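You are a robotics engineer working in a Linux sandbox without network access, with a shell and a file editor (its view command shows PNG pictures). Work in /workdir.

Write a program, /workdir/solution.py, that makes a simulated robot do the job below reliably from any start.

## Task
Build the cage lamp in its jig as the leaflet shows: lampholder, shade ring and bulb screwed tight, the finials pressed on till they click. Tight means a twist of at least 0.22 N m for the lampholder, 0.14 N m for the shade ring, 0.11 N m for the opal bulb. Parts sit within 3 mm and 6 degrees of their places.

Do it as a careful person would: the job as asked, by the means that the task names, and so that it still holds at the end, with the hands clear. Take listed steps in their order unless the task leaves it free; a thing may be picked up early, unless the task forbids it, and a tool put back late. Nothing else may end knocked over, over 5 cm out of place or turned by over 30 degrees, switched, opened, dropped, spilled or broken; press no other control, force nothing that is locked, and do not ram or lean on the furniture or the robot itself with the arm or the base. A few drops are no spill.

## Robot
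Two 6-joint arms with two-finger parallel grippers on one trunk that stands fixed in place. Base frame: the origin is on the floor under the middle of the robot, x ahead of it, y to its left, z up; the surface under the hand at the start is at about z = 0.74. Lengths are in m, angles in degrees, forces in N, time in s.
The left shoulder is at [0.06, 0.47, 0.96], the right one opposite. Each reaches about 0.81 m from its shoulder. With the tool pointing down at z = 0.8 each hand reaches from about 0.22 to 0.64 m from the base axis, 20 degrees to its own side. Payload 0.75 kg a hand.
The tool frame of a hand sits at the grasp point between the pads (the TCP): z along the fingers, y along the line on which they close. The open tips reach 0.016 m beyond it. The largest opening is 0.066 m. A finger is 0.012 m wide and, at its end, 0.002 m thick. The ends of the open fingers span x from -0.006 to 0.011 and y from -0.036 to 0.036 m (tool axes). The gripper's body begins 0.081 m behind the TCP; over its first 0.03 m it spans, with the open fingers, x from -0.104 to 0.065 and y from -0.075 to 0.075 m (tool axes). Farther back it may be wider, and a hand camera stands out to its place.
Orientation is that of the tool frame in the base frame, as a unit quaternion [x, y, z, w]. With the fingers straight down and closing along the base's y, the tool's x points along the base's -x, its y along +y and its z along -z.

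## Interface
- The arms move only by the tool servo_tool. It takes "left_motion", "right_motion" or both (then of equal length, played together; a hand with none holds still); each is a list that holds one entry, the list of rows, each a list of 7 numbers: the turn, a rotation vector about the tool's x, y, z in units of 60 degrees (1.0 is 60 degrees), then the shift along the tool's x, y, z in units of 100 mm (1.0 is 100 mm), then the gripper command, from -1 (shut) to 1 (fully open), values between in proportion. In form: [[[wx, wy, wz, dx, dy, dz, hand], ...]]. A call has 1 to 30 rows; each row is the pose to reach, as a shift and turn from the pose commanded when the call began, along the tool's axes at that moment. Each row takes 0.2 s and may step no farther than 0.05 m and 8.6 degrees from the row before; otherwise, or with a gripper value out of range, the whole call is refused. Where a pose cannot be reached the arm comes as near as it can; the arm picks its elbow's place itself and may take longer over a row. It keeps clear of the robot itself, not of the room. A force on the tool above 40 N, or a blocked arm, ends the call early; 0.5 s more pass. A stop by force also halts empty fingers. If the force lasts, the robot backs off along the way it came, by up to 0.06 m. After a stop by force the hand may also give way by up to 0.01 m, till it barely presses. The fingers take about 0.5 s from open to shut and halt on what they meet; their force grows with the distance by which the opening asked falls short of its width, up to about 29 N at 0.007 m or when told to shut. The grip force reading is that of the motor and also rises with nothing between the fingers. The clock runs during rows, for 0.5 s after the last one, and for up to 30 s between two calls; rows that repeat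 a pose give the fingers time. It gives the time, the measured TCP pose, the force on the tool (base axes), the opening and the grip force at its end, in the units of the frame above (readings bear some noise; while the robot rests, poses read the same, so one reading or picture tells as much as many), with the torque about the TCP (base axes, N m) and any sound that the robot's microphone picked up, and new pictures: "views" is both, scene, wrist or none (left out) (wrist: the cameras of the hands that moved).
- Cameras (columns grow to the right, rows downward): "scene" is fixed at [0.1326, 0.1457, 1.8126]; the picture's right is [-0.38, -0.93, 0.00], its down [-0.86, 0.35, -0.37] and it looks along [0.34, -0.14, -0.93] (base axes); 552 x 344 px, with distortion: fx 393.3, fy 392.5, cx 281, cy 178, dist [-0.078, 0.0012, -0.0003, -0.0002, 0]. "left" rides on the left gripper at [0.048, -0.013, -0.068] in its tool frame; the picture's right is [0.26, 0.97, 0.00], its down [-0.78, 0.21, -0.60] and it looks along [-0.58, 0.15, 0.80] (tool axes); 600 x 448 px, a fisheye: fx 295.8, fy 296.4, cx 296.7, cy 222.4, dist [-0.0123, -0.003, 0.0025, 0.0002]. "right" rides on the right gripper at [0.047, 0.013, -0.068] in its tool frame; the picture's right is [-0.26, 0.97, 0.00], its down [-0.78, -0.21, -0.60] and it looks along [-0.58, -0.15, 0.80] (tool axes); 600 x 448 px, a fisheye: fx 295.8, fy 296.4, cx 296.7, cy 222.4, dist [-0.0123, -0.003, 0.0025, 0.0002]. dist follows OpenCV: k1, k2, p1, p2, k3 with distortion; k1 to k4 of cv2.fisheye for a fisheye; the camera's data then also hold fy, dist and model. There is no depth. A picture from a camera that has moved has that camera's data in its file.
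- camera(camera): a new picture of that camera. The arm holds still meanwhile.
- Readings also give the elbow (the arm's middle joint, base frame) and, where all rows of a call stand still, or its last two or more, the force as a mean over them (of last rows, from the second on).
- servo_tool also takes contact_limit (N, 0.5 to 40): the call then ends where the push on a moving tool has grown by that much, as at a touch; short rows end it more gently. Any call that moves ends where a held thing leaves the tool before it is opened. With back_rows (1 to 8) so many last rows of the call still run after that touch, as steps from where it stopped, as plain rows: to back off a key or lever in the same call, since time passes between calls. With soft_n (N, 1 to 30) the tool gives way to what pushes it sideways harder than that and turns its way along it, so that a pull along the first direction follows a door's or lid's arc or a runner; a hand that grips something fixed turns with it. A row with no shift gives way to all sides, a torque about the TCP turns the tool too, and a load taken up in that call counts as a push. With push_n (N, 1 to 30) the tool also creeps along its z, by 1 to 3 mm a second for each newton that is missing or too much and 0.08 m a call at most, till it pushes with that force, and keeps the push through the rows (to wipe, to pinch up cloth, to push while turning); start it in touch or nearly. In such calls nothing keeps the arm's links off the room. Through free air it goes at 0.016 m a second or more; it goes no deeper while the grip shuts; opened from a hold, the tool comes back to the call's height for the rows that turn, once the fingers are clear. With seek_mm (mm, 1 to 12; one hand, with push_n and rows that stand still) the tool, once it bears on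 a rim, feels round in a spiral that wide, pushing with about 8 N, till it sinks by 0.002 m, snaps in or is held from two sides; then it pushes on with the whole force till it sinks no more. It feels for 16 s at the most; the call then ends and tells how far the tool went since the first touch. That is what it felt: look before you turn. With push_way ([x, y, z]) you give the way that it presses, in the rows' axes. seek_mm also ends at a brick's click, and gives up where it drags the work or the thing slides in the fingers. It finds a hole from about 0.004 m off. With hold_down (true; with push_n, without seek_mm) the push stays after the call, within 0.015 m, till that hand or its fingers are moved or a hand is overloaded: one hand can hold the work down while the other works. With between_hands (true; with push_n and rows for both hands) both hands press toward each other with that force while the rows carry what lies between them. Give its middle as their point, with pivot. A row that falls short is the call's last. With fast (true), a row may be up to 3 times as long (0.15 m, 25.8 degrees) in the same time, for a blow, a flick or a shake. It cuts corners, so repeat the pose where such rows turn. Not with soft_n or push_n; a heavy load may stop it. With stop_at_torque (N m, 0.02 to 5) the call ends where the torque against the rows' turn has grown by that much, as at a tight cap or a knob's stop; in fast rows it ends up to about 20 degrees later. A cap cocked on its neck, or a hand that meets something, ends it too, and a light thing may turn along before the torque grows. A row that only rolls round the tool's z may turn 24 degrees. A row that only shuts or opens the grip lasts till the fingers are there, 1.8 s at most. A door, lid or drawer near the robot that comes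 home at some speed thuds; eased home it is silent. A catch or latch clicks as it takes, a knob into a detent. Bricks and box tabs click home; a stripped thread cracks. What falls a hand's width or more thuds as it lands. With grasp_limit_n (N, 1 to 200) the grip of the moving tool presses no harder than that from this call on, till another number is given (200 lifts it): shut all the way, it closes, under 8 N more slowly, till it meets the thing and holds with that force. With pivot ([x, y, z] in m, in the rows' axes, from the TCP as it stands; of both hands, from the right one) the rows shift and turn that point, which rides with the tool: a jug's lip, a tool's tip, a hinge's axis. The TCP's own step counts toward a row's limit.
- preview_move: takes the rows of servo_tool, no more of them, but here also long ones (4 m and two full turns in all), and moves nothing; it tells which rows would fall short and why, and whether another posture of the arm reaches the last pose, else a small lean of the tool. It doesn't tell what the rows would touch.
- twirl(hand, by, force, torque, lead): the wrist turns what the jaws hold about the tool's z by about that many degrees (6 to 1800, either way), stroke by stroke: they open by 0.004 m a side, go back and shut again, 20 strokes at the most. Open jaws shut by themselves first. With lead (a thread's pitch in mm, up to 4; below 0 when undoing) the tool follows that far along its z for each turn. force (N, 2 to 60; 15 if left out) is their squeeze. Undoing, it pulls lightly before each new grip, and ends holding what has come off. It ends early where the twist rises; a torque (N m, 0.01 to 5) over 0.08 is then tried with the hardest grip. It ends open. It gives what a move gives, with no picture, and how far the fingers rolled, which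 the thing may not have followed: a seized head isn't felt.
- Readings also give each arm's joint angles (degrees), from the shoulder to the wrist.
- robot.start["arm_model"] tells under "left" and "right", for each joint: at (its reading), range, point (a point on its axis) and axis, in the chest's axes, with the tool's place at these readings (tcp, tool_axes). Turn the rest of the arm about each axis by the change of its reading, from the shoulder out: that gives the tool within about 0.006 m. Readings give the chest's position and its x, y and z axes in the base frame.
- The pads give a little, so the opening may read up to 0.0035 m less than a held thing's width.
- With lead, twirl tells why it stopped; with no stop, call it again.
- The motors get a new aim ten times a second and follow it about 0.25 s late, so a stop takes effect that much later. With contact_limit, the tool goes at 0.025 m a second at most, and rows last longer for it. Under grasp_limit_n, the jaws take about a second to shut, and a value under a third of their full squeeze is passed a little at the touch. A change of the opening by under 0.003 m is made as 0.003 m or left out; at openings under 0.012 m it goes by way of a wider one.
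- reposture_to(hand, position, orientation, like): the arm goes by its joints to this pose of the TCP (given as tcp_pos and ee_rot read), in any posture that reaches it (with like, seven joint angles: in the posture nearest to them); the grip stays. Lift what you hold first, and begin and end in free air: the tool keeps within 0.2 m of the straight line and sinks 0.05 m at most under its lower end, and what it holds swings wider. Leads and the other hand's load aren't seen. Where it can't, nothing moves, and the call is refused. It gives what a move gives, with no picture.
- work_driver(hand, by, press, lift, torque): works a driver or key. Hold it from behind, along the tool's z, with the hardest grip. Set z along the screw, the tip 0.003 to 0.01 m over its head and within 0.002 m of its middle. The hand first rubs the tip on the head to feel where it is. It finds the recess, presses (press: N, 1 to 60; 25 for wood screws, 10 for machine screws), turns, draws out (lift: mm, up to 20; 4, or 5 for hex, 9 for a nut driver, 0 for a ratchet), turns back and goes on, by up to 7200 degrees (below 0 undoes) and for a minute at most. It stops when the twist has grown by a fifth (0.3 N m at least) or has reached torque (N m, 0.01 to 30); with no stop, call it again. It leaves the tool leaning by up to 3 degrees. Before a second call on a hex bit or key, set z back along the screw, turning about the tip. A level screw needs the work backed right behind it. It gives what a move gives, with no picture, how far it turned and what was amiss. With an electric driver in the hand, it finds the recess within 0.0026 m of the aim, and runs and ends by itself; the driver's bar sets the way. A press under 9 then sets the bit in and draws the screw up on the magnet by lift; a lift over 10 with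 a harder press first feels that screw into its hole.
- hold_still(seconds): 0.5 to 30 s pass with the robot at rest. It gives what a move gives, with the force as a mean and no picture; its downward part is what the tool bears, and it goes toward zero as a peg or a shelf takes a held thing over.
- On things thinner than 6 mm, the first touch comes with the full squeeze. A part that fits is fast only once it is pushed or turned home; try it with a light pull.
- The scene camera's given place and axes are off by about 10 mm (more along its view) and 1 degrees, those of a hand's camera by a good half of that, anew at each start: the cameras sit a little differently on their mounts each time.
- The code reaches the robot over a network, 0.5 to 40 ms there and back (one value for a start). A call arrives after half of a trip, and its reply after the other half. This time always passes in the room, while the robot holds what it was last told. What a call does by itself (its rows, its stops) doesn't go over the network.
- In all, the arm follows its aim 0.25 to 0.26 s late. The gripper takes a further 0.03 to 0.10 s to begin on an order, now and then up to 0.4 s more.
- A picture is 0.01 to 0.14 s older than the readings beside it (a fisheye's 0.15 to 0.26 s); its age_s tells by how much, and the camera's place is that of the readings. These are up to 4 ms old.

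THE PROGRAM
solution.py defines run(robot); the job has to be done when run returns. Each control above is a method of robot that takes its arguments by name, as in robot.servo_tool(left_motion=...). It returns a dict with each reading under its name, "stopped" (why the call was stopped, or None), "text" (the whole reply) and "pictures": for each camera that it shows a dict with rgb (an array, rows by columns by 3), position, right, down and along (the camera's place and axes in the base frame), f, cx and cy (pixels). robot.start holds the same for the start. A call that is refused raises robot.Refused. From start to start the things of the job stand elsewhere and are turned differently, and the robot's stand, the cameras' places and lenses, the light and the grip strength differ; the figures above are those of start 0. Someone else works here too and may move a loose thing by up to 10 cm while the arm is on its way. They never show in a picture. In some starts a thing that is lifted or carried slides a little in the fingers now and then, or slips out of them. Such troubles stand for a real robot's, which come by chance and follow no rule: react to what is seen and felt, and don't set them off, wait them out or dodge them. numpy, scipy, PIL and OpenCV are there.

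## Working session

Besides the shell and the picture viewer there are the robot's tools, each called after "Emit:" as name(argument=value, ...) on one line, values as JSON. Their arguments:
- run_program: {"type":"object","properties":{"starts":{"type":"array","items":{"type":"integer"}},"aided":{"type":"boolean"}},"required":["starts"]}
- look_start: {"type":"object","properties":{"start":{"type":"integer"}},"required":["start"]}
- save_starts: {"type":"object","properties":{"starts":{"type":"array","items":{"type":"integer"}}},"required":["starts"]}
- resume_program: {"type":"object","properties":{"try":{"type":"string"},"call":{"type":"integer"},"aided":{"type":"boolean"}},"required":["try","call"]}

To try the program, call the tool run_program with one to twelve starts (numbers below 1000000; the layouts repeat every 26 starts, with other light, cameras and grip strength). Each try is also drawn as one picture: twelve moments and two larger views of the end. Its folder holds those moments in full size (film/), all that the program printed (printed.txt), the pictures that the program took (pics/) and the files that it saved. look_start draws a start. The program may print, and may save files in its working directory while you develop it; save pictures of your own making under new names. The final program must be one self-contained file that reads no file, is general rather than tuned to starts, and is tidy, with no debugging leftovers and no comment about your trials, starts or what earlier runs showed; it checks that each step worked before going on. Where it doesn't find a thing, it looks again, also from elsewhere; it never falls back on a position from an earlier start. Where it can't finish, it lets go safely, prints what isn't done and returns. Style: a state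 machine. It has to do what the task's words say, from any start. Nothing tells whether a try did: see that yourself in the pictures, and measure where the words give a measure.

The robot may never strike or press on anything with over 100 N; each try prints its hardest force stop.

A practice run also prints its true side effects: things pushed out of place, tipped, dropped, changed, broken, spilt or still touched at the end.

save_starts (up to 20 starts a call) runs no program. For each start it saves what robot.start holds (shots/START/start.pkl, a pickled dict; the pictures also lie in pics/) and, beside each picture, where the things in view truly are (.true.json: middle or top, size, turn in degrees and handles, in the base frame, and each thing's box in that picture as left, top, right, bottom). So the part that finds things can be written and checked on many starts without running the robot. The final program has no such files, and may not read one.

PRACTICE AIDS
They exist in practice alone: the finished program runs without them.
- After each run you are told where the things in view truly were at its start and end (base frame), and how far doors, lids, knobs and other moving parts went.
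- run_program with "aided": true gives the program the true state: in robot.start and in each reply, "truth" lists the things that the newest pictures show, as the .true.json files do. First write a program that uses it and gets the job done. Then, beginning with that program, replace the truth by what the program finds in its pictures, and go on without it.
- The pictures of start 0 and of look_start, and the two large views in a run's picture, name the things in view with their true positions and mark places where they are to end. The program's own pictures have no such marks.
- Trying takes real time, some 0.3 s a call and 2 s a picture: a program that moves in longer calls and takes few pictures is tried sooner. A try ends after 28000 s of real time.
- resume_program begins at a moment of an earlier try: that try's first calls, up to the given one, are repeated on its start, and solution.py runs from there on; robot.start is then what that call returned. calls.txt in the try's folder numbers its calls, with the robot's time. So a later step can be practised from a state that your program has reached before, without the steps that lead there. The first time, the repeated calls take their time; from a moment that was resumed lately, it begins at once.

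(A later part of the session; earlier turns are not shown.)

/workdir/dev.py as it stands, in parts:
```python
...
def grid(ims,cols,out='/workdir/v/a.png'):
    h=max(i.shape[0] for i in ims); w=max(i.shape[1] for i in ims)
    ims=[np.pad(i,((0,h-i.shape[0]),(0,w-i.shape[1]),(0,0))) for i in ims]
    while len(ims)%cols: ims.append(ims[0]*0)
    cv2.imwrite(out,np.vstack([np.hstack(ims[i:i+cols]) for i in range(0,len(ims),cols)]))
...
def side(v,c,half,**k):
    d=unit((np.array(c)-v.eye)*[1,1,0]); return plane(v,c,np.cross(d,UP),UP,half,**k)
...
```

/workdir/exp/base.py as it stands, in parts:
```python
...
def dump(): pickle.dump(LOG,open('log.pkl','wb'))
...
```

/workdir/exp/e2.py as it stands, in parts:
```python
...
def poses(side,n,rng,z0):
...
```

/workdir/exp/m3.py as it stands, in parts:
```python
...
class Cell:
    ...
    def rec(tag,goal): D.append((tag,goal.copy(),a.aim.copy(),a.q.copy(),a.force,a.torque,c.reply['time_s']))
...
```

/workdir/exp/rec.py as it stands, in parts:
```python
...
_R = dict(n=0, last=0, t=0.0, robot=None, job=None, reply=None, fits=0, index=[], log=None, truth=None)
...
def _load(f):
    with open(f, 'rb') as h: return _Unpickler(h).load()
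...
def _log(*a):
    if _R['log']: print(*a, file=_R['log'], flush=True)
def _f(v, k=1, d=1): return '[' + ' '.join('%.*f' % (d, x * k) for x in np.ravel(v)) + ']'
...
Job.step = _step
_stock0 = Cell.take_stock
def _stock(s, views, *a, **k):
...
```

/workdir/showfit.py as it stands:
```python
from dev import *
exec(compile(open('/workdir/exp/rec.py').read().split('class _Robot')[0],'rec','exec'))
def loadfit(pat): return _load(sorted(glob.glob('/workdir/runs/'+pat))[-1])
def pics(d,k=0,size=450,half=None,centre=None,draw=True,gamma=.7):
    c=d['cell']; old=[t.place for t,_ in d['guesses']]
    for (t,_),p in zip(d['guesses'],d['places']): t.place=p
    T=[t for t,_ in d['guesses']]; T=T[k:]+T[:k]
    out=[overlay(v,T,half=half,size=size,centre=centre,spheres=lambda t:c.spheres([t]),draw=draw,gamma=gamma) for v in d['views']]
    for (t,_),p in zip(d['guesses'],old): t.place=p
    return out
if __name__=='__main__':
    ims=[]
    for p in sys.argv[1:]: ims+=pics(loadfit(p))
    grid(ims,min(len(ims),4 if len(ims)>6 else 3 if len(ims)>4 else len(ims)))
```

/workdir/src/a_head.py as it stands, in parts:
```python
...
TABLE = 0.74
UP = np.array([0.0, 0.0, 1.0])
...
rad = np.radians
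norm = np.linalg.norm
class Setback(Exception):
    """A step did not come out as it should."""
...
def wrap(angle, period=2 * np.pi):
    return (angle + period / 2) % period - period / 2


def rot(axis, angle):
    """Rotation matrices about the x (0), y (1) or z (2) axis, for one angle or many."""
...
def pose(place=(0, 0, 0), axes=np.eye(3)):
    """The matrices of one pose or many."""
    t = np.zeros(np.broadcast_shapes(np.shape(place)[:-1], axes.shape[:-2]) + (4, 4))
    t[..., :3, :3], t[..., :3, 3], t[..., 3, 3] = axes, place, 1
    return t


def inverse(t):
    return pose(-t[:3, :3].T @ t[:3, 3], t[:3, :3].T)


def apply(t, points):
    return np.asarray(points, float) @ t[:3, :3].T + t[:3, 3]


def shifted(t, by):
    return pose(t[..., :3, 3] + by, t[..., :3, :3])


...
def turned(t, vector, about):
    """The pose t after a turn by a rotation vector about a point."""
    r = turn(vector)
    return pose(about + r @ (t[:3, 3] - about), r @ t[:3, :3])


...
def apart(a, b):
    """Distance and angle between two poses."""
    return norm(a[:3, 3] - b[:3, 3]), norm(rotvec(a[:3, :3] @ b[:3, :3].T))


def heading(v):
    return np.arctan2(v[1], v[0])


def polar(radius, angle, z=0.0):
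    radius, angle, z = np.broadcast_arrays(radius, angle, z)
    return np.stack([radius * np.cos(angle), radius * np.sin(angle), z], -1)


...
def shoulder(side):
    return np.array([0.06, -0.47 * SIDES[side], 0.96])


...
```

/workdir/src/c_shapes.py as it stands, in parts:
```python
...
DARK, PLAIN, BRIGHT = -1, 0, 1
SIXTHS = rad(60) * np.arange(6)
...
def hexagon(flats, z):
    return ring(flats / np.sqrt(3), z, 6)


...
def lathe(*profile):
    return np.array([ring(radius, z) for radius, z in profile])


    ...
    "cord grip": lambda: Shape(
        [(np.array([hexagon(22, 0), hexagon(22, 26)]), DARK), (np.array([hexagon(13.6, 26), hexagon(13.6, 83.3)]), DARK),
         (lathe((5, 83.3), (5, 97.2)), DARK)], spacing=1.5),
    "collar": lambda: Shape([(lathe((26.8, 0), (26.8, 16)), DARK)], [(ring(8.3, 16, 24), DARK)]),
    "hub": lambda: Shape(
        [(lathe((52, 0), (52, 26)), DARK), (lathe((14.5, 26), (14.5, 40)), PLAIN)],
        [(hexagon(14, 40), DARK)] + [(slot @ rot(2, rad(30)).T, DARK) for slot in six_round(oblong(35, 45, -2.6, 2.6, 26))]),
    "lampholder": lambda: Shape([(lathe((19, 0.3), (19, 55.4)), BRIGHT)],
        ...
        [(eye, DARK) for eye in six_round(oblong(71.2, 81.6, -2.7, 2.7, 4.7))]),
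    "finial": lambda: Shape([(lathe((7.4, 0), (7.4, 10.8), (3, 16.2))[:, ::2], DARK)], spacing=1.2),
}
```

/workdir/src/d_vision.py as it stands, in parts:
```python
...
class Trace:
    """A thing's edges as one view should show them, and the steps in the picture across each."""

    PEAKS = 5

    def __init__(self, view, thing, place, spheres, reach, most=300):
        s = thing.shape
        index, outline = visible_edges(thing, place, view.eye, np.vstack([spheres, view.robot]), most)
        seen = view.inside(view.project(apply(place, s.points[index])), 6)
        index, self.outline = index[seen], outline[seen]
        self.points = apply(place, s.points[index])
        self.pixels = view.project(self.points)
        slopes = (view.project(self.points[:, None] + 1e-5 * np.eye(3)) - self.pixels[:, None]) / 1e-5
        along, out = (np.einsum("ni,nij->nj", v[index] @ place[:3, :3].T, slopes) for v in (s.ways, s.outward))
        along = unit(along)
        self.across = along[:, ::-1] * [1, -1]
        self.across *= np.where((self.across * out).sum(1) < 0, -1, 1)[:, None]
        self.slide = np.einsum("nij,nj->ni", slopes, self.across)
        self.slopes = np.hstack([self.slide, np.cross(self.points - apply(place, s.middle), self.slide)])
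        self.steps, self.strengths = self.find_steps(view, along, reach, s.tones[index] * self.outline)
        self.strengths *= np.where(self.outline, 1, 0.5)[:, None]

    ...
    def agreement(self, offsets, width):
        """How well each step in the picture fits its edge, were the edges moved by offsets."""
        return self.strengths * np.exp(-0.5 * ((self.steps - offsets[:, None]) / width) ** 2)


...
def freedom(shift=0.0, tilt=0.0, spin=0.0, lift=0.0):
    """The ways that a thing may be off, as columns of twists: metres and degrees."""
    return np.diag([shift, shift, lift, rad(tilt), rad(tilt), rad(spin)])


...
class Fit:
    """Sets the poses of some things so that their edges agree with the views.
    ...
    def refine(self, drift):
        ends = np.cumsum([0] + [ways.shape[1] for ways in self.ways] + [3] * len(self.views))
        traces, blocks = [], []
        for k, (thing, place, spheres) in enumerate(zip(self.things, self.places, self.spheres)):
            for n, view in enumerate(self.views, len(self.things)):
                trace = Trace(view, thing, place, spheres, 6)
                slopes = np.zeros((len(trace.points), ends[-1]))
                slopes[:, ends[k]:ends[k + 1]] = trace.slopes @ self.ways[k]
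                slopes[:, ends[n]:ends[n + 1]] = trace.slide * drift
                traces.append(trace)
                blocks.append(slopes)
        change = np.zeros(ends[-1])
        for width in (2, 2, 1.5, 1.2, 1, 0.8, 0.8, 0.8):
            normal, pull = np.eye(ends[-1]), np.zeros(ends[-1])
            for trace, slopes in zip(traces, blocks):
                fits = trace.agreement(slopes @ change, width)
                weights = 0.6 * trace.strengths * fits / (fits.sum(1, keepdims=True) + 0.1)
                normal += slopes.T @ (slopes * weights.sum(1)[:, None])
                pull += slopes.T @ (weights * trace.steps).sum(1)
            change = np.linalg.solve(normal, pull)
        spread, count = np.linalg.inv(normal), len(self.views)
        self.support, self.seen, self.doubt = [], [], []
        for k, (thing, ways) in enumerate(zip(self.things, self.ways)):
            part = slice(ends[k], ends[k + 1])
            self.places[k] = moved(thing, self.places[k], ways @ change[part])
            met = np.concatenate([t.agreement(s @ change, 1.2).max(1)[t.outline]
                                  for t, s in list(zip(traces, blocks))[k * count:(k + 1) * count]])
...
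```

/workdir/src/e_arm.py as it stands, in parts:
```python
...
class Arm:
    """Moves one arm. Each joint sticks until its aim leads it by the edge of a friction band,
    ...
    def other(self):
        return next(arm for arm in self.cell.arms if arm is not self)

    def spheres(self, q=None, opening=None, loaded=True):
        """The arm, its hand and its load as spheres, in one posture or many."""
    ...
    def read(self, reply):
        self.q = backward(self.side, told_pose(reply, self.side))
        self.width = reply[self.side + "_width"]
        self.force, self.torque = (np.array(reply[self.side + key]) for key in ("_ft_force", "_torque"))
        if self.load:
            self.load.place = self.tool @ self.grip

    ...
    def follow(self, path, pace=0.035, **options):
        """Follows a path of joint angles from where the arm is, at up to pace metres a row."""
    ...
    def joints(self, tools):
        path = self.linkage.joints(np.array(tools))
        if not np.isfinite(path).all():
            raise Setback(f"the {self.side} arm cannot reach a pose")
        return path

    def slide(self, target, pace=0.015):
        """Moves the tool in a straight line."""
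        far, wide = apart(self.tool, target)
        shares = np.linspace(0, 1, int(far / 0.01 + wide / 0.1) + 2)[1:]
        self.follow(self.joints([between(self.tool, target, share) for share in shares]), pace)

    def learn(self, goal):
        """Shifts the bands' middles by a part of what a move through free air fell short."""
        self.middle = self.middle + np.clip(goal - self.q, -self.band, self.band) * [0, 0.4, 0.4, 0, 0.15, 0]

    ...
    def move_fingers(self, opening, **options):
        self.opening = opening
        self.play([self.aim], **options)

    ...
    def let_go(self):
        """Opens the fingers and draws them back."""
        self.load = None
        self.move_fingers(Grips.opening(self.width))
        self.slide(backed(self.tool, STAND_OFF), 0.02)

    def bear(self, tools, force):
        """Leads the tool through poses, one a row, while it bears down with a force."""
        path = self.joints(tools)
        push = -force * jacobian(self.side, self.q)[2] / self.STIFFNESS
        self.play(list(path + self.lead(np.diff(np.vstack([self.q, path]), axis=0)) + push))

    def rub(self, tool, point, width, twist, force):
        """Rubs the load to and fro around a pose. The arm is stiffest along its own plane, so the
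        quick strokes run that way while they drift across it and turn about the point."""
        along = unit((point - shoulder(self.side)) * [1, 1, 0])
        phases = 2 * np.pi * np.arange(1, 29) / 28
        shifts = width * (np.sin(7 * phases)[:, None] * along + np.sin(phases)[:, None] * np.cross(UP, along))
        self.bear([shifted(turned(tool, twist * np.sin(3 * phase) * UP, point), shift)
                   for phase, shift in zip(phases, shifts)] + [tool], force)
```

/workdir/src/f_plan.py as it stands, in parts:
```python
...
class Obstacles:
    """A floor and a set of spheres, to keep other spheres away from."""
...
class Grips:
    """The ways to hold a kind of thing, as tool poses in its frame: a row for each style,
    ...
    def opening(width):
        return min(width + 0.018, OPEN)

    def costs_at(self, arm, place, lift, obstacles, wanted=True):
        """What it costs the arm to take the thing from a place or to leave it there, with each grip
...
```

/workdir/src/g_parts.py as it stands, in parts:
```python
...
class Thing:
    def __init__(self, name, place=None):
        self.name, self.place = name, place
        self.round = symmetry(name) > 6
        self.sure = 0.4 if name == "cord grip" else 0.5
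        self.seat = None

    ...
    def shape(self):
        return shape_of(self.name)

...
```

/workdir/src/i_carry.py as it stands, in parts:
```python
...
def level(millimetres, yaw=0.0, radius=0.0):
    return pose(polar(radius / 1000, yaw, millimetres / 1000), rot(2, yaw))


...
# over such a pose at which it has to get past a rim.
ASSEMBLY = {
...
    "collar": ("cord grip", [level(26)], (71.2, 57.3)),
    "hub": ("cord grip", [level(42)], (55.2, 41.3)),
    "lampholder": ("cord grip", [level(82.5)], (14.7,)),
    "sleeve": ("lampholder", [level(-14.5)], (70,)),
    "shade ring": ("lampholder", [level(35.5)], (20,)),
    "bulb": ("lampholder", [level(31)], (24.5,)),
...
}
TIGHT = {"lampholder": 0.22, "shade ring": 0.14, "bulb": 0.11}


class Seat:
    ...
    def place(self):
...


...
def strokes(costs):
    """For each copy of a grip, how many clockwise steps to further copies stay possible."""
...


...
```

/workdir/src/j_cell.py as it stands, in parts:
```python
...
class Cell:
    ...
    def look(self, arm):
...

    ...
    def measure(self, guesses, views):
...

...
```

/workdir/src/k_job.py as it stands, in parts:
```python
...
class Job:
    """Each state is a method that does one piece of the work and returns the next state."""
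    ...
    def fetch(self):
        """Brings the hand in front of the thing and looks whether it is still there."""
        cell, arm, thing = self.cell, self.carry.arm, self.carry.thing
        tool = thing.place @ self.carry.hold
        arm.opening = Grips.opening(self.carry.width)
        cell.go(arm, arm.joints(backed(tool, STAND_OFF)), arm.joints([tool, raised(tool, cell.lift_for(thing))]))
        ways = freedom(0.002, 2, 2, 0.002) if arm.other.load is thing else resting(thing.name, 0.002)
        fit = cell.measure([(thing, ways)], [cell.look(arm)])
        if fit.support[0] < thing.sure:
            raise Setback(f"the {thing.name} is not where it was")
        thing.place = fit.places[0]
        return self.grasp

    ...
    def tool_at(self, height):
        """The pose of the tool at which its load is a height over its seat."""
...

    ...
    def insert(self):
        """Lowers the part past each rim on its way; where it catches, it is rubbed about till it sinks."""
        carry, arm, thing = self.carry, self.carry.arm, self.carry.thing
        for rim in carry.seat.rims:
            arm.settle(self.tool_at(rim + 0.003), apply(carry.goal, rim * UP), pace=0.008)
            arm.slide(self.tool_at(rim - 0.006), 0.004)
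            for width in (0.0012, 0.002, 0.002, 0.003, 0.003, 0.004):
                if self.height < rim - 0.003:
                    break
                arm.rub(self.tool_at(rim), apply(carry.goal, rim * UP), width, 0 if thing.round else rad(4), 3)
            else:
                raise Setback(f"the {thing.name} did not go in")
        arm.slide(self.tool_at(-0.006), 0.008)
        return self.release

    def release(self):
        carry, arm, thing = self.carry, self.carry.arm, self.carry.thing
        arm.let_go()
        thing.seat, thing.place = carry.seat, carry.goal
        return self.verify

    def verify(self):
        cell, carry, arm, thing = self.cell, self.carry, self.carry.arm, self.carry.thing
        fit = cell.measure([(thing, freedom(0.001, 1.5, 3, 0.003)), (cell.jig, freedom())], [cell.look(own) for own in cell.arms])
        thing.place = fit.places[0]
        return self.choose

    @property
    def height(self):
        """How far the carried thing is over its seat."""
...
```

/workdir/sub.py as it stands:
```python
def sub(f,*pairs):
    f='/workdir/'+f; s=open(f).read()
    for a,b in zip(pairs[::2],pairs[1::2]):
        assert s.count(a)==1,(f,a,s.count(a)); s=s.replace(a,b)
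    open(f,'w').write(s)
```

View /workdir/v/a.png

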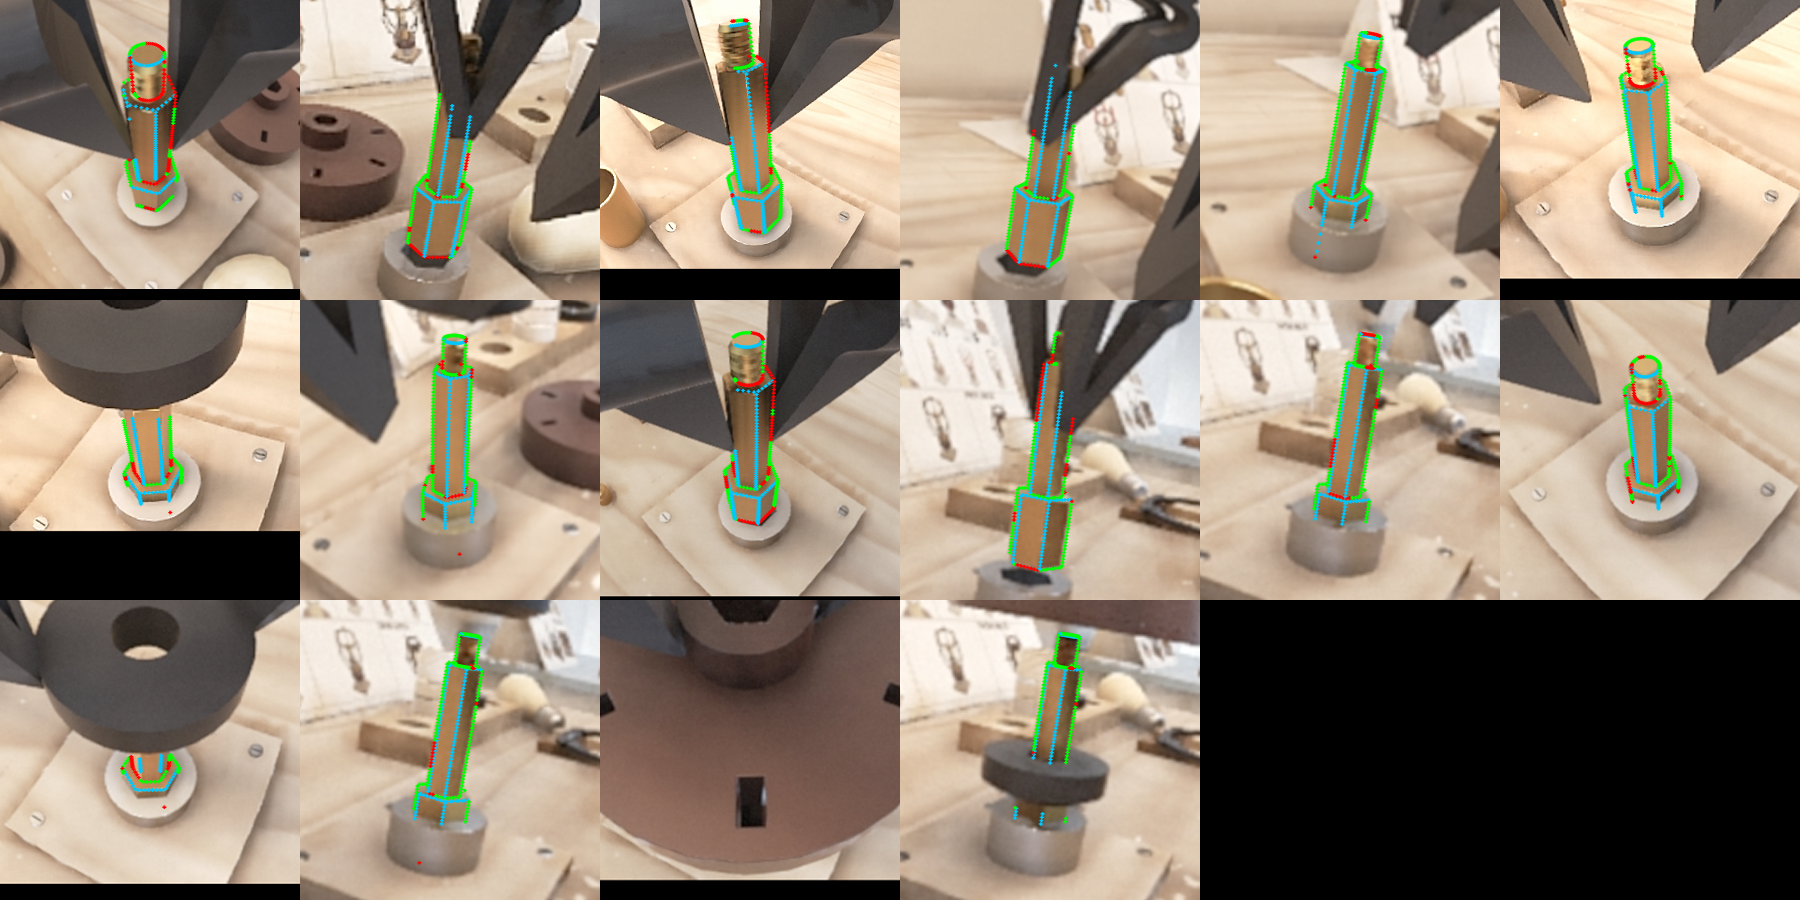

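```bash
cd /workdir; export OMP_NUM_THREADS=1; python - <<'P'
from sub import sub
sub('src/c_shapes.py','''        [(np.array([hexagon(22, 0), hexagon(22, 26)]), DARK), (np.array([hexagon(13.6, 26), hexagon(13.6, 83.3)]), DARK),
         (lathe((5, 83.3), (5, 97.2)), DARK)], spacing=1.5),''','''        [(np.array([hexagon(21.6, 0.1), hexagon(21.6, 30)]), DARK), (np.array([hexagon(13.7, 30), hexagon(13.7, 85)]), DARK),
         (lathe((4.3, 85), (4.3, 97.9)), DARK)], spacing=1.5),''','lathe((14.5, 26), (14.5, 40))','lathe((15, 26), (15, 40))','(hexagon(14, 40), DARK)','(hexagon(14.3, 40), DARK)')
P
cat > t.py <<'P'
from tune import *
from showfit import _load
ims=[]
for pat,k in (('008_start4/fit/0064*',1),('008_start19/fit/0055*',1),('008_start4/fit/0084*',1)):
    d=loadfit(pat); v=d['views'][k]; c=apply(d['places'][0],[0,0,0.008]) if '0084' not in pat else d['cell'].jig.place[:3,3]+[0,0,.05]; ims.append(side(v,c,.03,size=400,hw=.04,tick=.005))
ims+=pics(loadfit('008_start0/fit/0028*'),size=400)+pics(loadfit('008_start4/fit/0028*'),size=400)+pics(loadfit('008_start19/fit/0068*'),size=400)
grid(ims,3)
P
python t.py
```

```text
(no output)
```

View /workdir/v/a.png

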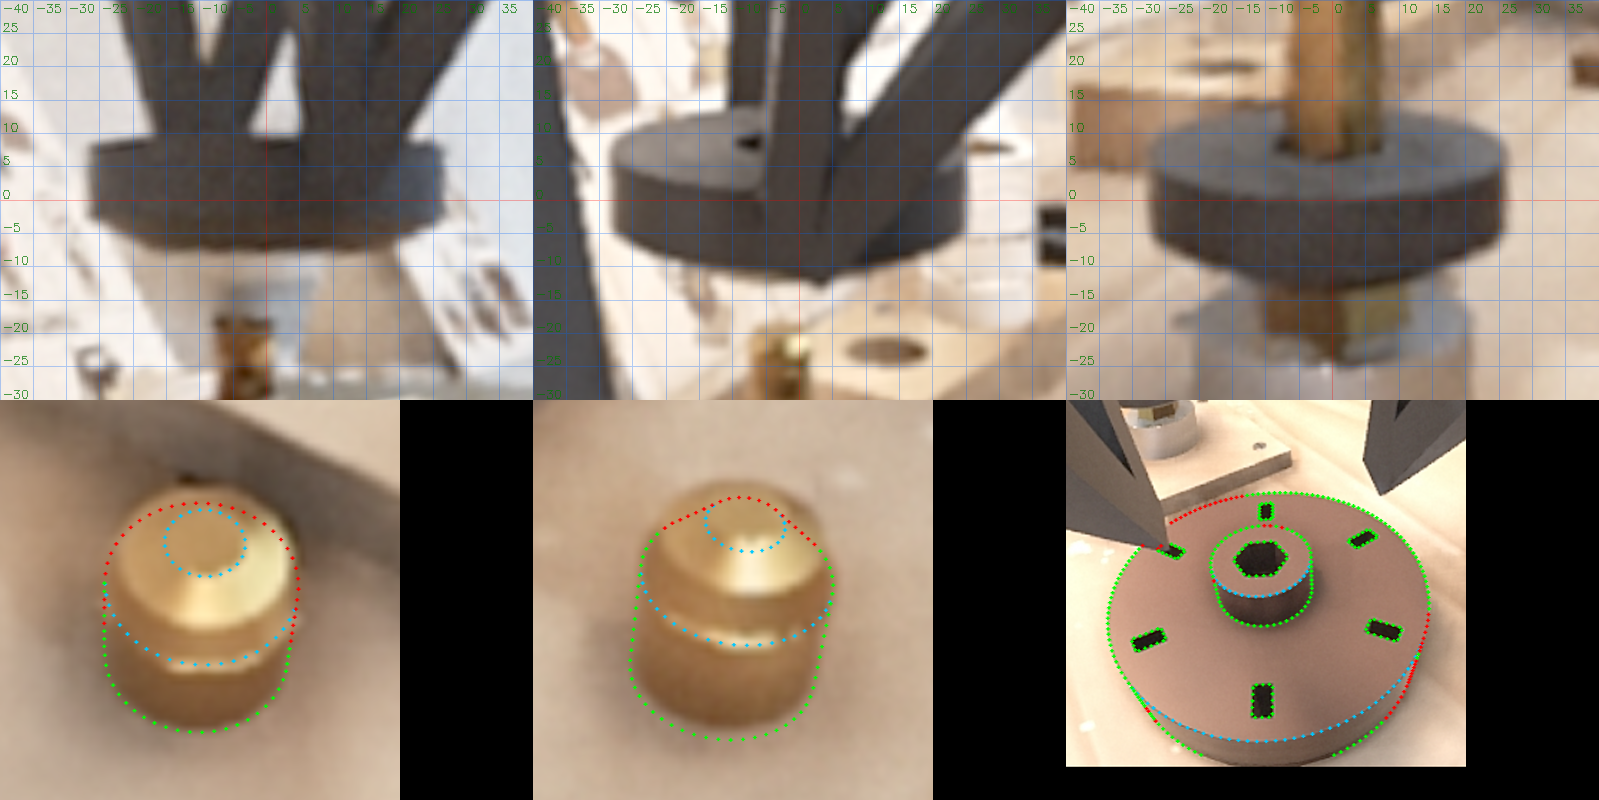

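```bash
cd /workdir; export OMP_NUM_THREADS=1; python - <<'P'
from sub import sub
sub('src/c_shapes.py','lathe((26.8, 0), (26.8, 16))','lathe((19, 0.1), (26.8, 5), (26.8, 16))','lathe((7.4, 0), (7.4, 10.8), (3, 16.2))','lathe((7.3, 0), (7.3, 10), (6.4, 10.3), (6.4, 14), (3, 16))')
sub('src/d_vision.py','''        self.slopes = np.hstack(''','''        self.scale = norm(self.slide, axis=1)
        self.slopes = np.hstack(''','''        return self.strengths * np.exp(-0.5 * ((self.steps - offsets[:, None]) / width) ** 2)''',
'''        widths = np.hypot(width, self.ROUGHNESS * width ** 2 * self.scale)
        return self.strengths * np.exp(-0.5 * ((self.steps - offsets[:, None]) / widths[:, None]) ** 2)''','    PEAKS = 5\n','    PEAKS, ROUGHNESS = 5, 0.0002\n',
'''                trace = Trace(view, thing, place, spheres, 6)
''','''                reach = np.clip(0.003 * view.focal[0] / norm(view.eye - apply(place, thing.shape.middle)), 6, 14)
                trace = Trace(view, thing, place, spheres, int(reach))
''','''                weights = 0.6 * trace.strengths * fits / (fits.sum(1, keepdims=True) + 0.1)
''','''                weights = 0.6 * trace.strengths * fits / (fits.sum(1, keepdims=True) + 0.1)
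                weights /= 1 + (trace.ROUGHNESS * trace.scale[:, None]) ** 2
''')
s=open('src/i_carry.py').read(); a=s.index('ASSEMBLY = {'); b=s.index('TIGHT =')
s=s[:a]+'''ASSEMBLY = {
    "cord grip": ("jig", [level(12)], (21,)),
    "collar": ("cord grip", [level(30)], (68, 55)),
    "hub": ("cord grip", [level(46)], (52, 39)),
    "lampholder": ("cord grip", [level(86)], (12,)),
    "sleeve": ("lampholder", [level(-14)], (70,)),
    "shade ring": ("lampholder", [level(36)], (20,)),
    "bulb": ("lampholder", [level(31)], (25,)),
    "rib": ("hub", [level(26, yaw, 40) for yaw in SIXTHS + rad(30)], (20,)),
    "hoop": ("hub", [level(195, rad(30))], (15.2,)),
    "finial": ("rib", [level(175.6, 0, 28)], (10.4,)),
}
PEGS = ("cord grip", "bulb", "rib")
'''+s[b:]; open('src/i_carry.py','w').write(s)
s=open('src/e_arm.py').read(); s=s[:s.index('    def rub(')]+'''    def rock(self, tool, point, way, stroke, tilt, force):
        """Tips the load about a point so that its edge toward way dips, draws it along way from
        stroke[0] to stroke[1] until that edge meets a wall, and rights it there."""
        def at(slide, share, height=0.0):
            return shifted(turned(tool, share * tilt * np.cross(UP, way), point), slide * way + height * UP)

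        self.slide(at(stroke[0], 1, 0.003), 0.01)
        self.bear([at(stroke[0], 1, 0.001), at(stroke[0], 1)] + [at(slide, 1) for slide in np.linspace(*stroke, 7)]
                  + [at(stroke[1], share) for share in (0.7, 0.4, 0.1, -0.2, -0.2)]
                  + [at(stroke[1] * share, 0, -0.001) for share in (0.6, 0.3, 0)], force)
'''; open('src/e_arm.py','w').write(s)
s=open('src/k_job.py').read(); a=s.index('        for rim in carry.seat.rims:'); b=s.index('    def release(')
s=s[:a]+'''        for rim in carry.seat.rims:
            self.pass_rim(rim)
        if thing.name in TIGHT:
            return self.screw
        arm.slide(self.tool_at(-0.006), 0.008)
        return self.release

    def pass_rim(self, rim):
        carry, arm, thing = self.carry, self.carry.arm, self.carry.thing
        mouth = apply(carry.goal, rim * UP)
        if self.height > rim + 0.006:
            arm.slide(self.tool_at(rim + 0.003), 0.01)
            arm.learn(arm.joints(self.tool_at(rim + 0.003)))
        arm.slide(self.tool_at(rim - 0.006), 0.004)
        outward = heading(mouth - shoulder(arm.side))
        play = 0.02 * (mouth[2] - TABLE - 0.033)
        for swing, twist in ((0, 0), (180, 0), (40, 3), (220, -3), (-40, -3), (140, 3)):
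            if self.height < rim - 0.003:
                return
            tool = turned(self.tool_at(rim), (not thing.round) * rad(twist) * UP, mouth)
            stroke = np.array([-0.0025, 0.003 + play]) * (1 if thing.name in PEGS else -1)
            arm.rock(tool, mouth, polar(1, outward + rad(swing)), stroke, rad(4), 3.5)
        if self.height > rim - 0.003:
            raise Setback(f"the {thing.name} did not go in")

'''+s[b:]
s=s.replace("if fit.support[0] < thing.sure:\n            raise Setback(f\"the {thing.name} is not where","if fit.support[0] < 0.4:\n            raise Setback(f\"the {thing.name} is not where")
open('src/k_job.py','w').write(s)
sub('src/e_arm.py','[0, 0.4, 0.4, 0, 0.15, 0]','[0.05, 0.3, 0.2, 0.05, 0.1, 0.05]')
sub('src/g_parts.py','''        self.sure = 0.4 if name == "cord grip" else 0.5
''','''        self.sure = 0.5
''')
sub('exp/rec.py','_stock0 = Cell','''_learn0 = Arm.learn
def _learn(s, goal):
    with open('learn.pkl', 'ab') as h: _pk.dump((s.side, s.load.name if s.load else '', goal, s.q, s.middle, _R['n']), h)
    _learn0(s, goal)
Arm.learn = _learn
_stock0 = Cell''')
P
cat > exp/x_screw.py <<'P'
def _screw(self):
    cell, carry, arm, thing = self.cell, self.carry, self.carry.arm, self.carry.thing
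    grips = thing.grips; seat = carry.seat.place
    style = np.abs(grips.poses - carry.hold).sum((2, 3)).min(1).argmin()
    costs = grips.costs_at(arm, seat, 0.012, Obstacles(np.vstack([cell.spheres([thing]), arm.other.spheres()])))[style]
    ok = costs < 3; steps = strokes(np.where(ok, costs, np.inf)[None])[0]; first = np.argmax(np.where(ok, steps - 0.1 * costs, -9)); n = steps[first]
    _log('costs', _f(costs), first, n)
    now = inverse(seat) @ arm.tool; k0 = np.argmin([apart(h, now)[1] for h in grips.poses[style]])
    phi = rad(15) * wrap(k0 - first, 24) ; phi = phi if phi < rad(40) else phi - 2 * np.pi
    hold = grips.poses[style, first]
    def tool(phi, h): return seat @ pose(h * UP, rot(2, phi)) @ hold
    def hgt(): return (inverse(seat) @ arm.tool @ inverse(hold))[2, 3]
    def ang(): t = inverse(seat) @ arm.tool @ inverse(hold); return heading(t[:3, 0])
    def peek(tag):
        v = [cell.look(a) for a in cell.arms]; p = thing.place; cell.measure([(thing, freedom(0.001, 1.5, 3, 0.003)), (carry.seat.base, freedom(0.001, 1, 0, 0.0005)), (cell.jig, freedom())], v)
    peek('start'); total = 0; end = -rad(15) * n; after = 0
    for stroke in range(24):
        while phi > end + 0.01:
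            h = hgt(); to = max(end, phi - rad(_R['cfg'].get('step', 45)))
            arm.bear([tool(a, h) for a in np.linspace(phi, to, int((phi - to) / rad(7)) + 2)[1:]], 3)
            total += phi - to; phi = to
            _log('    turned %.0f h %.1f lag %.1f Tz %.2f grip %s' % (np.degrees(total), hgt() * 1e3, np.degrees(wrap(ang() - phi)), arm.torque[2], _R['reply'][arm.side + '_gripper_force']))
            if abs(arm.torque[2]) > 0.35: after += 1
            if after >= _R['cfg'].get('after', 1): break
        h = hgt(); arm.load = None; arm.move_fingers(Grips.opening(carry.width)); thing.place = seat @ pose(h * UP)
        if stroke % 3 == 0 or after: peek('')
        if after >= _R['cfg'].get('after', 1): break
        arm.follow(arm.joints([tool(a, h) for a in np.linspace(phi, 0, 14)]), 0.045); phi = 0
        arm.move_fingers(0)
    thing.seat, thing.place = carry.seat, carry.goal
    arm.let_go()
    return self.verify
_screw.__name__ = 'screw'; Job.screw = _screw
P
./mkdev.sh '{"stop":["fetch","sleeve"]}' exp/x_screw.py; python - <<'P'
from tune import *
from showfit import _load
for f in sorted(glob.glob('/workdir/runs/008*/fit/*')):
    d=_load(f); c=d['cell']
    F=Fit(d['guesses'],d['views'],lambda t:c.spheres([t]),0.001); print(f[14:],np.array(F.support),F.drifts.ravel()*1e3)
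P
```

```text
008_start0/fit/0028_2_finial.pkl [0.42] [-0.01  0.01  0.2 ]
008_start10/fit/0028_2_cordgrip.pkl [0.59] [ 0.01 -0.04  0.47]
008_start10/fit/0036_3_cordgrip.pkl [0.63 0.8 ] [-0.65  0.32 -0.27  0.65  0.28 -0.06]
008_start19/fit/0028_2_cordgrip.pkl [0.68] [-0.07 -0.09  0.77]
008_start19/fit/0035_3_cordgrip.pkl [0.71 0.71] [-0.41  2.77 -0.22  0.47  1.12  0.41]
008_start19/fit/0044_4_cordgrip.pkl [0.72 0.73] [ 0.35  1.02  0.39 -0.01  2.95 -0.4 ]
008_start19/fit/0047_5_collar.pkl [0.91] [-0.03 -0.    0.71]
008_start19/fit/0055_6_collar.pkl [0.83 0.71 0.7 ] [ 0.86  0.84 -0.74  0.93  0.95  0.42]
008_start19/fit/0066_7_collar.pkl [0.87 0.67] [ 0.75  0.94 -0.26  1.08  2.77  0.42]
008_start19/fit/0068_8_hub.pkl [0.8] [ 0.    0.01 -0.29]
008_start4/fit/0028_2_finial.pkl [0.65] [-0.02  0.05  1.06]
008_start4/fit/0037_3_cordgrip.pkl [0.47] [ 0.01 -0.    0.01]
008_start4/fit/0044_4_cordgrip.pkl [0.6  0.75] [ 0.02 -0.74  0.09 -0.04 -0.25  1.16]
008_start4/fit/0053_5_cordgrip.pkl [0.67 0.74] [-0.07  0.1   0.08  0.46 -0.51 -0.12]
008_start4/fit/0056_6_collar.pkl [0.82] [0.   0.01 0.77]
008_start4/fit/0064_7_collar.pkl [0.82 0.71 0.75] [-0.19 -0.68  0.04  0.12 -0.22 -0.23]
008_start4/fit/0074_8_collar.pkl [0.87 0.71] [-0.05 -0.01 -0.16  0.06 -0.67  0.05]
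008_start4/fit/0076_9_hub.pkl [0.8] [-0.01 -0.02  0.57]
008_start4/fit/0084_10_hub.pkl [0.83 0.8  0.72] [-0.67  0.02  0.02 -0.01 -0.34 -0.31]
008_start4/fit/0098_11_hub.pkl [0.77 0.7 ] [-0.07  0.2  -0.09  0.08 -0.71  0.23]
```

Emit:
run_program(starts=[0,4,10,21], aided=true)

```text
start 0: the program ran to its end; ended at 438 s after 240 calls; force stops 0; side effects: none; picture: runs/011_start0/film.png
truly, at the start (base frame, m): cord grip middle [0.575, -0.245, 0.793], turned -90.0 degrees; lamp collar middle [0.352, -0.149, 0.748], turned -90.0 degrees; slotted hub middle [0.595, -0.029, 0.76], turned -97.0 degrees; brass sleeve middle [0.465, -0.171, 0.765], turned 20.0 degrees; cage rib middle [0.523, 0.365, 0.847], turned 0.0 degrees; cage rib middle [0.523, 0.315, 0.847], turned 0.0 degrees; cage rib middle [0.523, 0.265, 0.847], turned 0.0 degrees; cage rib middle [0.523, 0.215, 0.847], turned 0.0 degrees; cage rib middle [0.523, 0.165, 0.847], turned 0.0 degrees; cage rib middle [0.523, 0.115, 0.847], turned 0.0 degrees; cage hoop middle [0.436, -0.397, 0.754], turned -88.0 degrees; lampholder middle [0.574, -0.31, 0.792], turned -89.0 degrees; shade ring middle [0.574, -0.382, 0.77], turned -95.0 degrees; opal bulb middle [0.284, -0.355, 0.762], turned 76.0 degrees; brass finial middle [0.34, 0.111, 0.748], turned 136.0 degrees; brass finial middle [0.465, 0.426, 0.748], turned 118.0 degrees
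truly, at the end (base frame, m): slotted hub middle [0.47, -0.05, 0.818], turned -152.0 degrees; brass sleeve middle [0.465, -0.171, 0.765], turned 20.0 degrees; cage rib middle [0.523, 0.365, 0.847], turned 0.0 degrees; cage rib middle [0.523, 0.315, 0.847], turned 0.0 degrees; cage rib middle [0.523, 0.265, 0.847], turned 0.0 degrees; cage rib middle [0.523, 0.215, 0.847], turned 0.0 degrees; cage rib middle [0.523, 0.165, 0.847], turned 0.0 degrees; cage rib middle [0.523, 0.115, 0.847], turned 0.0 degrees; cage hoop middle [0.436, -0.397, 0.754], turned -88.0 degrees; lampholder middle [0.47, -0.05, 0.866], turned 43.0 degrees; shade ring middle [0.574, -0.382, 0.77], turned -95.0 degrees; opal bulb middle [0.284, -0.355, 0.762], turned 76.0 degrees; brass finial middle [0.34, 0.111, 0.748], turned 136.0 degrees; brass finial middle [0.465, 0.426, 0.748], turned 118.0 degrees; brass finial middle [0.377, 0.376, 0.748], turned -61.0 degrees; brass finial middle [0.438, 0.263, 0.748], turned 163.0 degrees
ended at call 240 time 438 fitted 4

start 4: the program ran to its end; ended at 157 s after 59 calls; force stops 0; side effects: cl grip is still touched; picture: runs/011_start4/film.png
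truly, at the start (base frame, m): cord grip middle [0.625, -0.295, 0.793], turned -90.0 degrees; lamp collar middle [0.323, -0.438, 0.748], turned -13.0 degrees; slotted hub middle [0.399, -0.278, 0.76], turned -64.0 degrees; brass sleeve middle [0.412, -0.126, 0.765], turned 20.0 degrees; cage rib middle [0.573, 0.315, 0.847], turned 0.0 degrees; cage rib middle [0.573, 0.265, 0.847], turned 0.0 degrees; cage rib middle [0.573, 0.215, 0.847], turned 0.0 degrees; cage rib middle [0.573, 0.165, 0.847], turned 0.0 degrees; cage rib middle [0.573, 0.115, 0.847], turned 0.0 degrees; cage rib middle [0.573, 0.065, 0.847], turned 0.0 degrees; cage hoop middle [0.455, -0.45, 0.754], turned -90.0 degrees; lampholder middle [0.633, -0.351, 0.792], turned -86.0 degrees; shade ring middle [0.639, -0.428, 0.77], turned 86.0 degrees; opal bulb middle [0.591, -0.536, 0.762], turned 142.0 degrees; brass finial middle [0.359, -0.02, 0.748], turned 86.0 degrees; brass finial middle [0.502, 0.398, 0.748], turned -112.0 degrees
truly, at the end (base frame, m): cord grip middle [0.516, -0.106, 0.823], turned -28.0 degrees; lamp collar middle [0.323, -0.438, 0.748], turned -13.0 degrees; slotted hub middle [0.399, -0.278, 0.76], turned -64.0 degrees; brass sleeve middle [0.412, -0.126, 0.765], turned 20.0 degrees; cage rib middle [0.573, 0.315, 0.847], turned 0.0 degrees; cage rib middle [0.573, 0.265, 0.847], turned 0.0 degrees; cage rib middle [0.573, 0.215, 0.847], turned 0.0 degrees; cage rib middle [0.573, 0.165, 0.847], turned 0.0 degrees; cage rib middle [0.573, 0.115, 0.847], turned 0.0 degrees; cage rib middle [0.573, 0.065, 0.847], turned 0.0 degrees; cage hoop middle [0.455, -0.45, 0.754], turned -90.0 degrees; lampholder middle [0.633, -0.351, 0.792], turned -86.0 degrees; shade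 ring middle [0.639, -0.428, 0.77], turned 86.0 degrees; opal bulb middle [0.591, -0.536, 0.762], turned 142.0 degrees; brass finial middle [0.359, -0.02, 0.748], turned 86.0 degrees; brass finial middle [0.502, 0.398, 0.748], turned -112.0 degrees
Traceback (most recent call last):
  File "solution.py", line 1867, in run
    job = _R['job'] = Job(r); job.run(job.survey)
                              ~~~~~~~^^^^^^^^^^^^
  File "solution.py", line 1559, in run
    state = self.step(state)
  File "solution.py", line 1834, in _step
    nxt = _step0(s, state)
  File "solution.py", line 1562, in step
    return state()
  File "solution.py", line 1677, in insert
    self.pass_rim(rim)
    ~~~~~~~~~~~~~^^^^^
  File "solution.py", line 1699, in pass_rim
    raise Setback(f"the {thing.name} did not go in")
<run_path>.Setback: the cord grip did not go in

ended at call 59 time 156 fitted 0

start 10: the program ran to its end; ended at 353 s after 172 calls; force stops 0; side effects: none; picture: runs/011_start10/film.png
truly, at the start (base frame, m): cord grip middle [0.475, -0.295, 0.793], turned -90.0 degrees; lamp collar middle [0.238, -0.053, 0.748], turned -164.0 degrees; slotted hub middle [0.493, -0.112, 0.76], turned 87.0 degrees; brass sleeve middle [0.356, -0.306, 0.765], turned 79.0 degrees; cage rib middle [0.423, 0.315, 0.847], turned 0.0 degrees; cage rib middle [0.423, 0.265, 0.847], turned 0.0 degrees; cage rib middle [0.423, 0.215, 0.847], turned 0.0 degrees; cage rib middle [0.423, 0.165, 0.847], turned 0.0 degrees; cage rib middle [0.423, 0.115, 0.847], turned 0.0 degrees; cage rib middle [0.423, 0.065, 0.847], turned 0.0 degrees; cage hoop middle [0.311, -0.445, 0.754], turned -91.0 degrees; lampholder middle [0.471, -0.358, 0.792], turned -88.0 degrees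; shade ring middle [0.475, -0.425, 0.77], turned -90.0 degrees; opal bulb middle [0.345, -0.209, 0.762], turned -129.0 degrees; brass finial middle [0.451, 0.001, 0.748], turned 36.0 degrees; brass finial middle [0.246, 0.092, 0.748], turned 54.0 degrees
truly, at the end (base frame, m): slotted hub middle [0.37, -0.1, 0.818], turned 87.0 degrees; brass sleeve middle [0.356, -0.306, 0.765], turned 79.0 degrees; cage rib middle [0.423, 0.315, 0.847], turned 0.0 degrees; cage rib middle [0.423, 0.265, 0.847], turned 0.0 degrees; cage rib middle [0.423, 0.215, 0.847], turned 0.0 degrees; cage rib middle [0.423, 0.165, 0.847], turned 0.0 degrees; cage rib middle [0.423, 0.115, 0.847], turned 0.0 degrees; cage rib middle [0.423, 0.065, 0.847], turned 0.0 degrees; cage hoop middle [0.311, -0.445, 0.754], turned -91.0 degrees; lampholder middle [0.37, -0.1, 0.866], turned -83.0 degrees; shade ring middle [0.475, -0.425, 0.77], turned -90.0 degrees; opal bulb middle [0.345, -0.209, 0.762], turned -129.0 degrees; brass finial middle [0.451, 0.001, 0.748], turned 36.0 degrees; brass finial middle [0.246, 0.092, 0.748], turned 54.0 degrees; brass finial middle [0.309, 0.056, 0.748], turned 64.0 degrees; brass finial middle [0.316, 0.16, 0.748], turned 135.0 degrees
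ended at call 172 time 353 fitted 4

start 21: the program ran to its end; ended at 442 s after 215 calls; force stops 0; side effects: none; picture: runs/011_start21/film.png
truly, at the start (base frame, m): cord grip middle [0.625, -0.195, 0.793], turned -90.0 degrees; lamp collar middle [0.497, -0.109, 0.748], turned 131.0 degrees; slotted hub middle [0.649, -0.04, 0.76], turned 105.0 degrees; brass sleeve middle [0.376, -0.143, 0.765], turned 140.0 degrees; cage rib middle [0.573, 0.415, 0.847], turned 0.0 degrees; cage rib middle [0.573, 0.365, 0.847], turned 0.0 degrees; cage rib middle [0.573, 0.315, 0.847], turned 0.0 degrees; cage rib middle [0.573, 0.265, 0.847], turned 0.0 degrees; cage rib middle [0.573, 0.215, 0.847], turned 0.0 degrees; cage rib middle [0.573, 0.165, 0.847], turned 0.0 degrees; cage hoop middle [0.48, -0.354, 0.754], turned -89.0 degrees; lampholder middle [0.626, -0.245, 0.792], turned -95.0 degrees; shade ring middle [0.623, -0.337, 0.77], turned -89.0 degrees; opal bulb middle [0.627, -0.437, 0.762], turned 172.0 degrees; brass finial middle [0.417, 0.231, 0.748], turned -35.0 degrees; brass finial middle [0.451, 0.358, 0.748], turned -44.0 degrees
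truly, at the end (base frame, m): slotted hub middle [0.52, 0.0, 0.818], turned 150.0 degrees; brass sleeve middle [0.376, -0.143, 0.765], turned 140.0 degrees; cage rib middle [0.573, 0.415, 0.847], turned 0.0 degrees; cage rib middle [0.573, 0.365, 0.847], turned 0.0 degrees; cage rib middle [0.573, 0.315, 0.847], turned 0.0 degrees; cage rib middle [0.573, 0.265, 0.847], turned 0.0 degrees; cage rib middle [0.573, 0.215, 0.847], turned 0.0 degrees; cage rib middle [0.573, 0.165, 0.847], turned 0.0 degrees; cage hoop middle [0.48, -0.354, 0.754], turned -89.0 degrees; lampholder middle [0.52, 0.0, 0.868], turned -31.0 degrees; shade ring middle [0.623, -0.337, 0.77], turned -89.0 degrees; opal bulb middle [0.627, -0.437, 0.762], turned 172.0 degrees; brass finial middle [0.417, 0.231, 0.748], turned -35.0 degrees; brass finial middle [0.451, 0.358, 0.748], turned -44.0 degrees; brass finial middle [0.396, 0.052, 0.748], turned -156.0 degrees; brass finial middle [0.438, 0.318, 0.748], turned 16.0 degrees
ended at call 215 time 442 fitted 4
```

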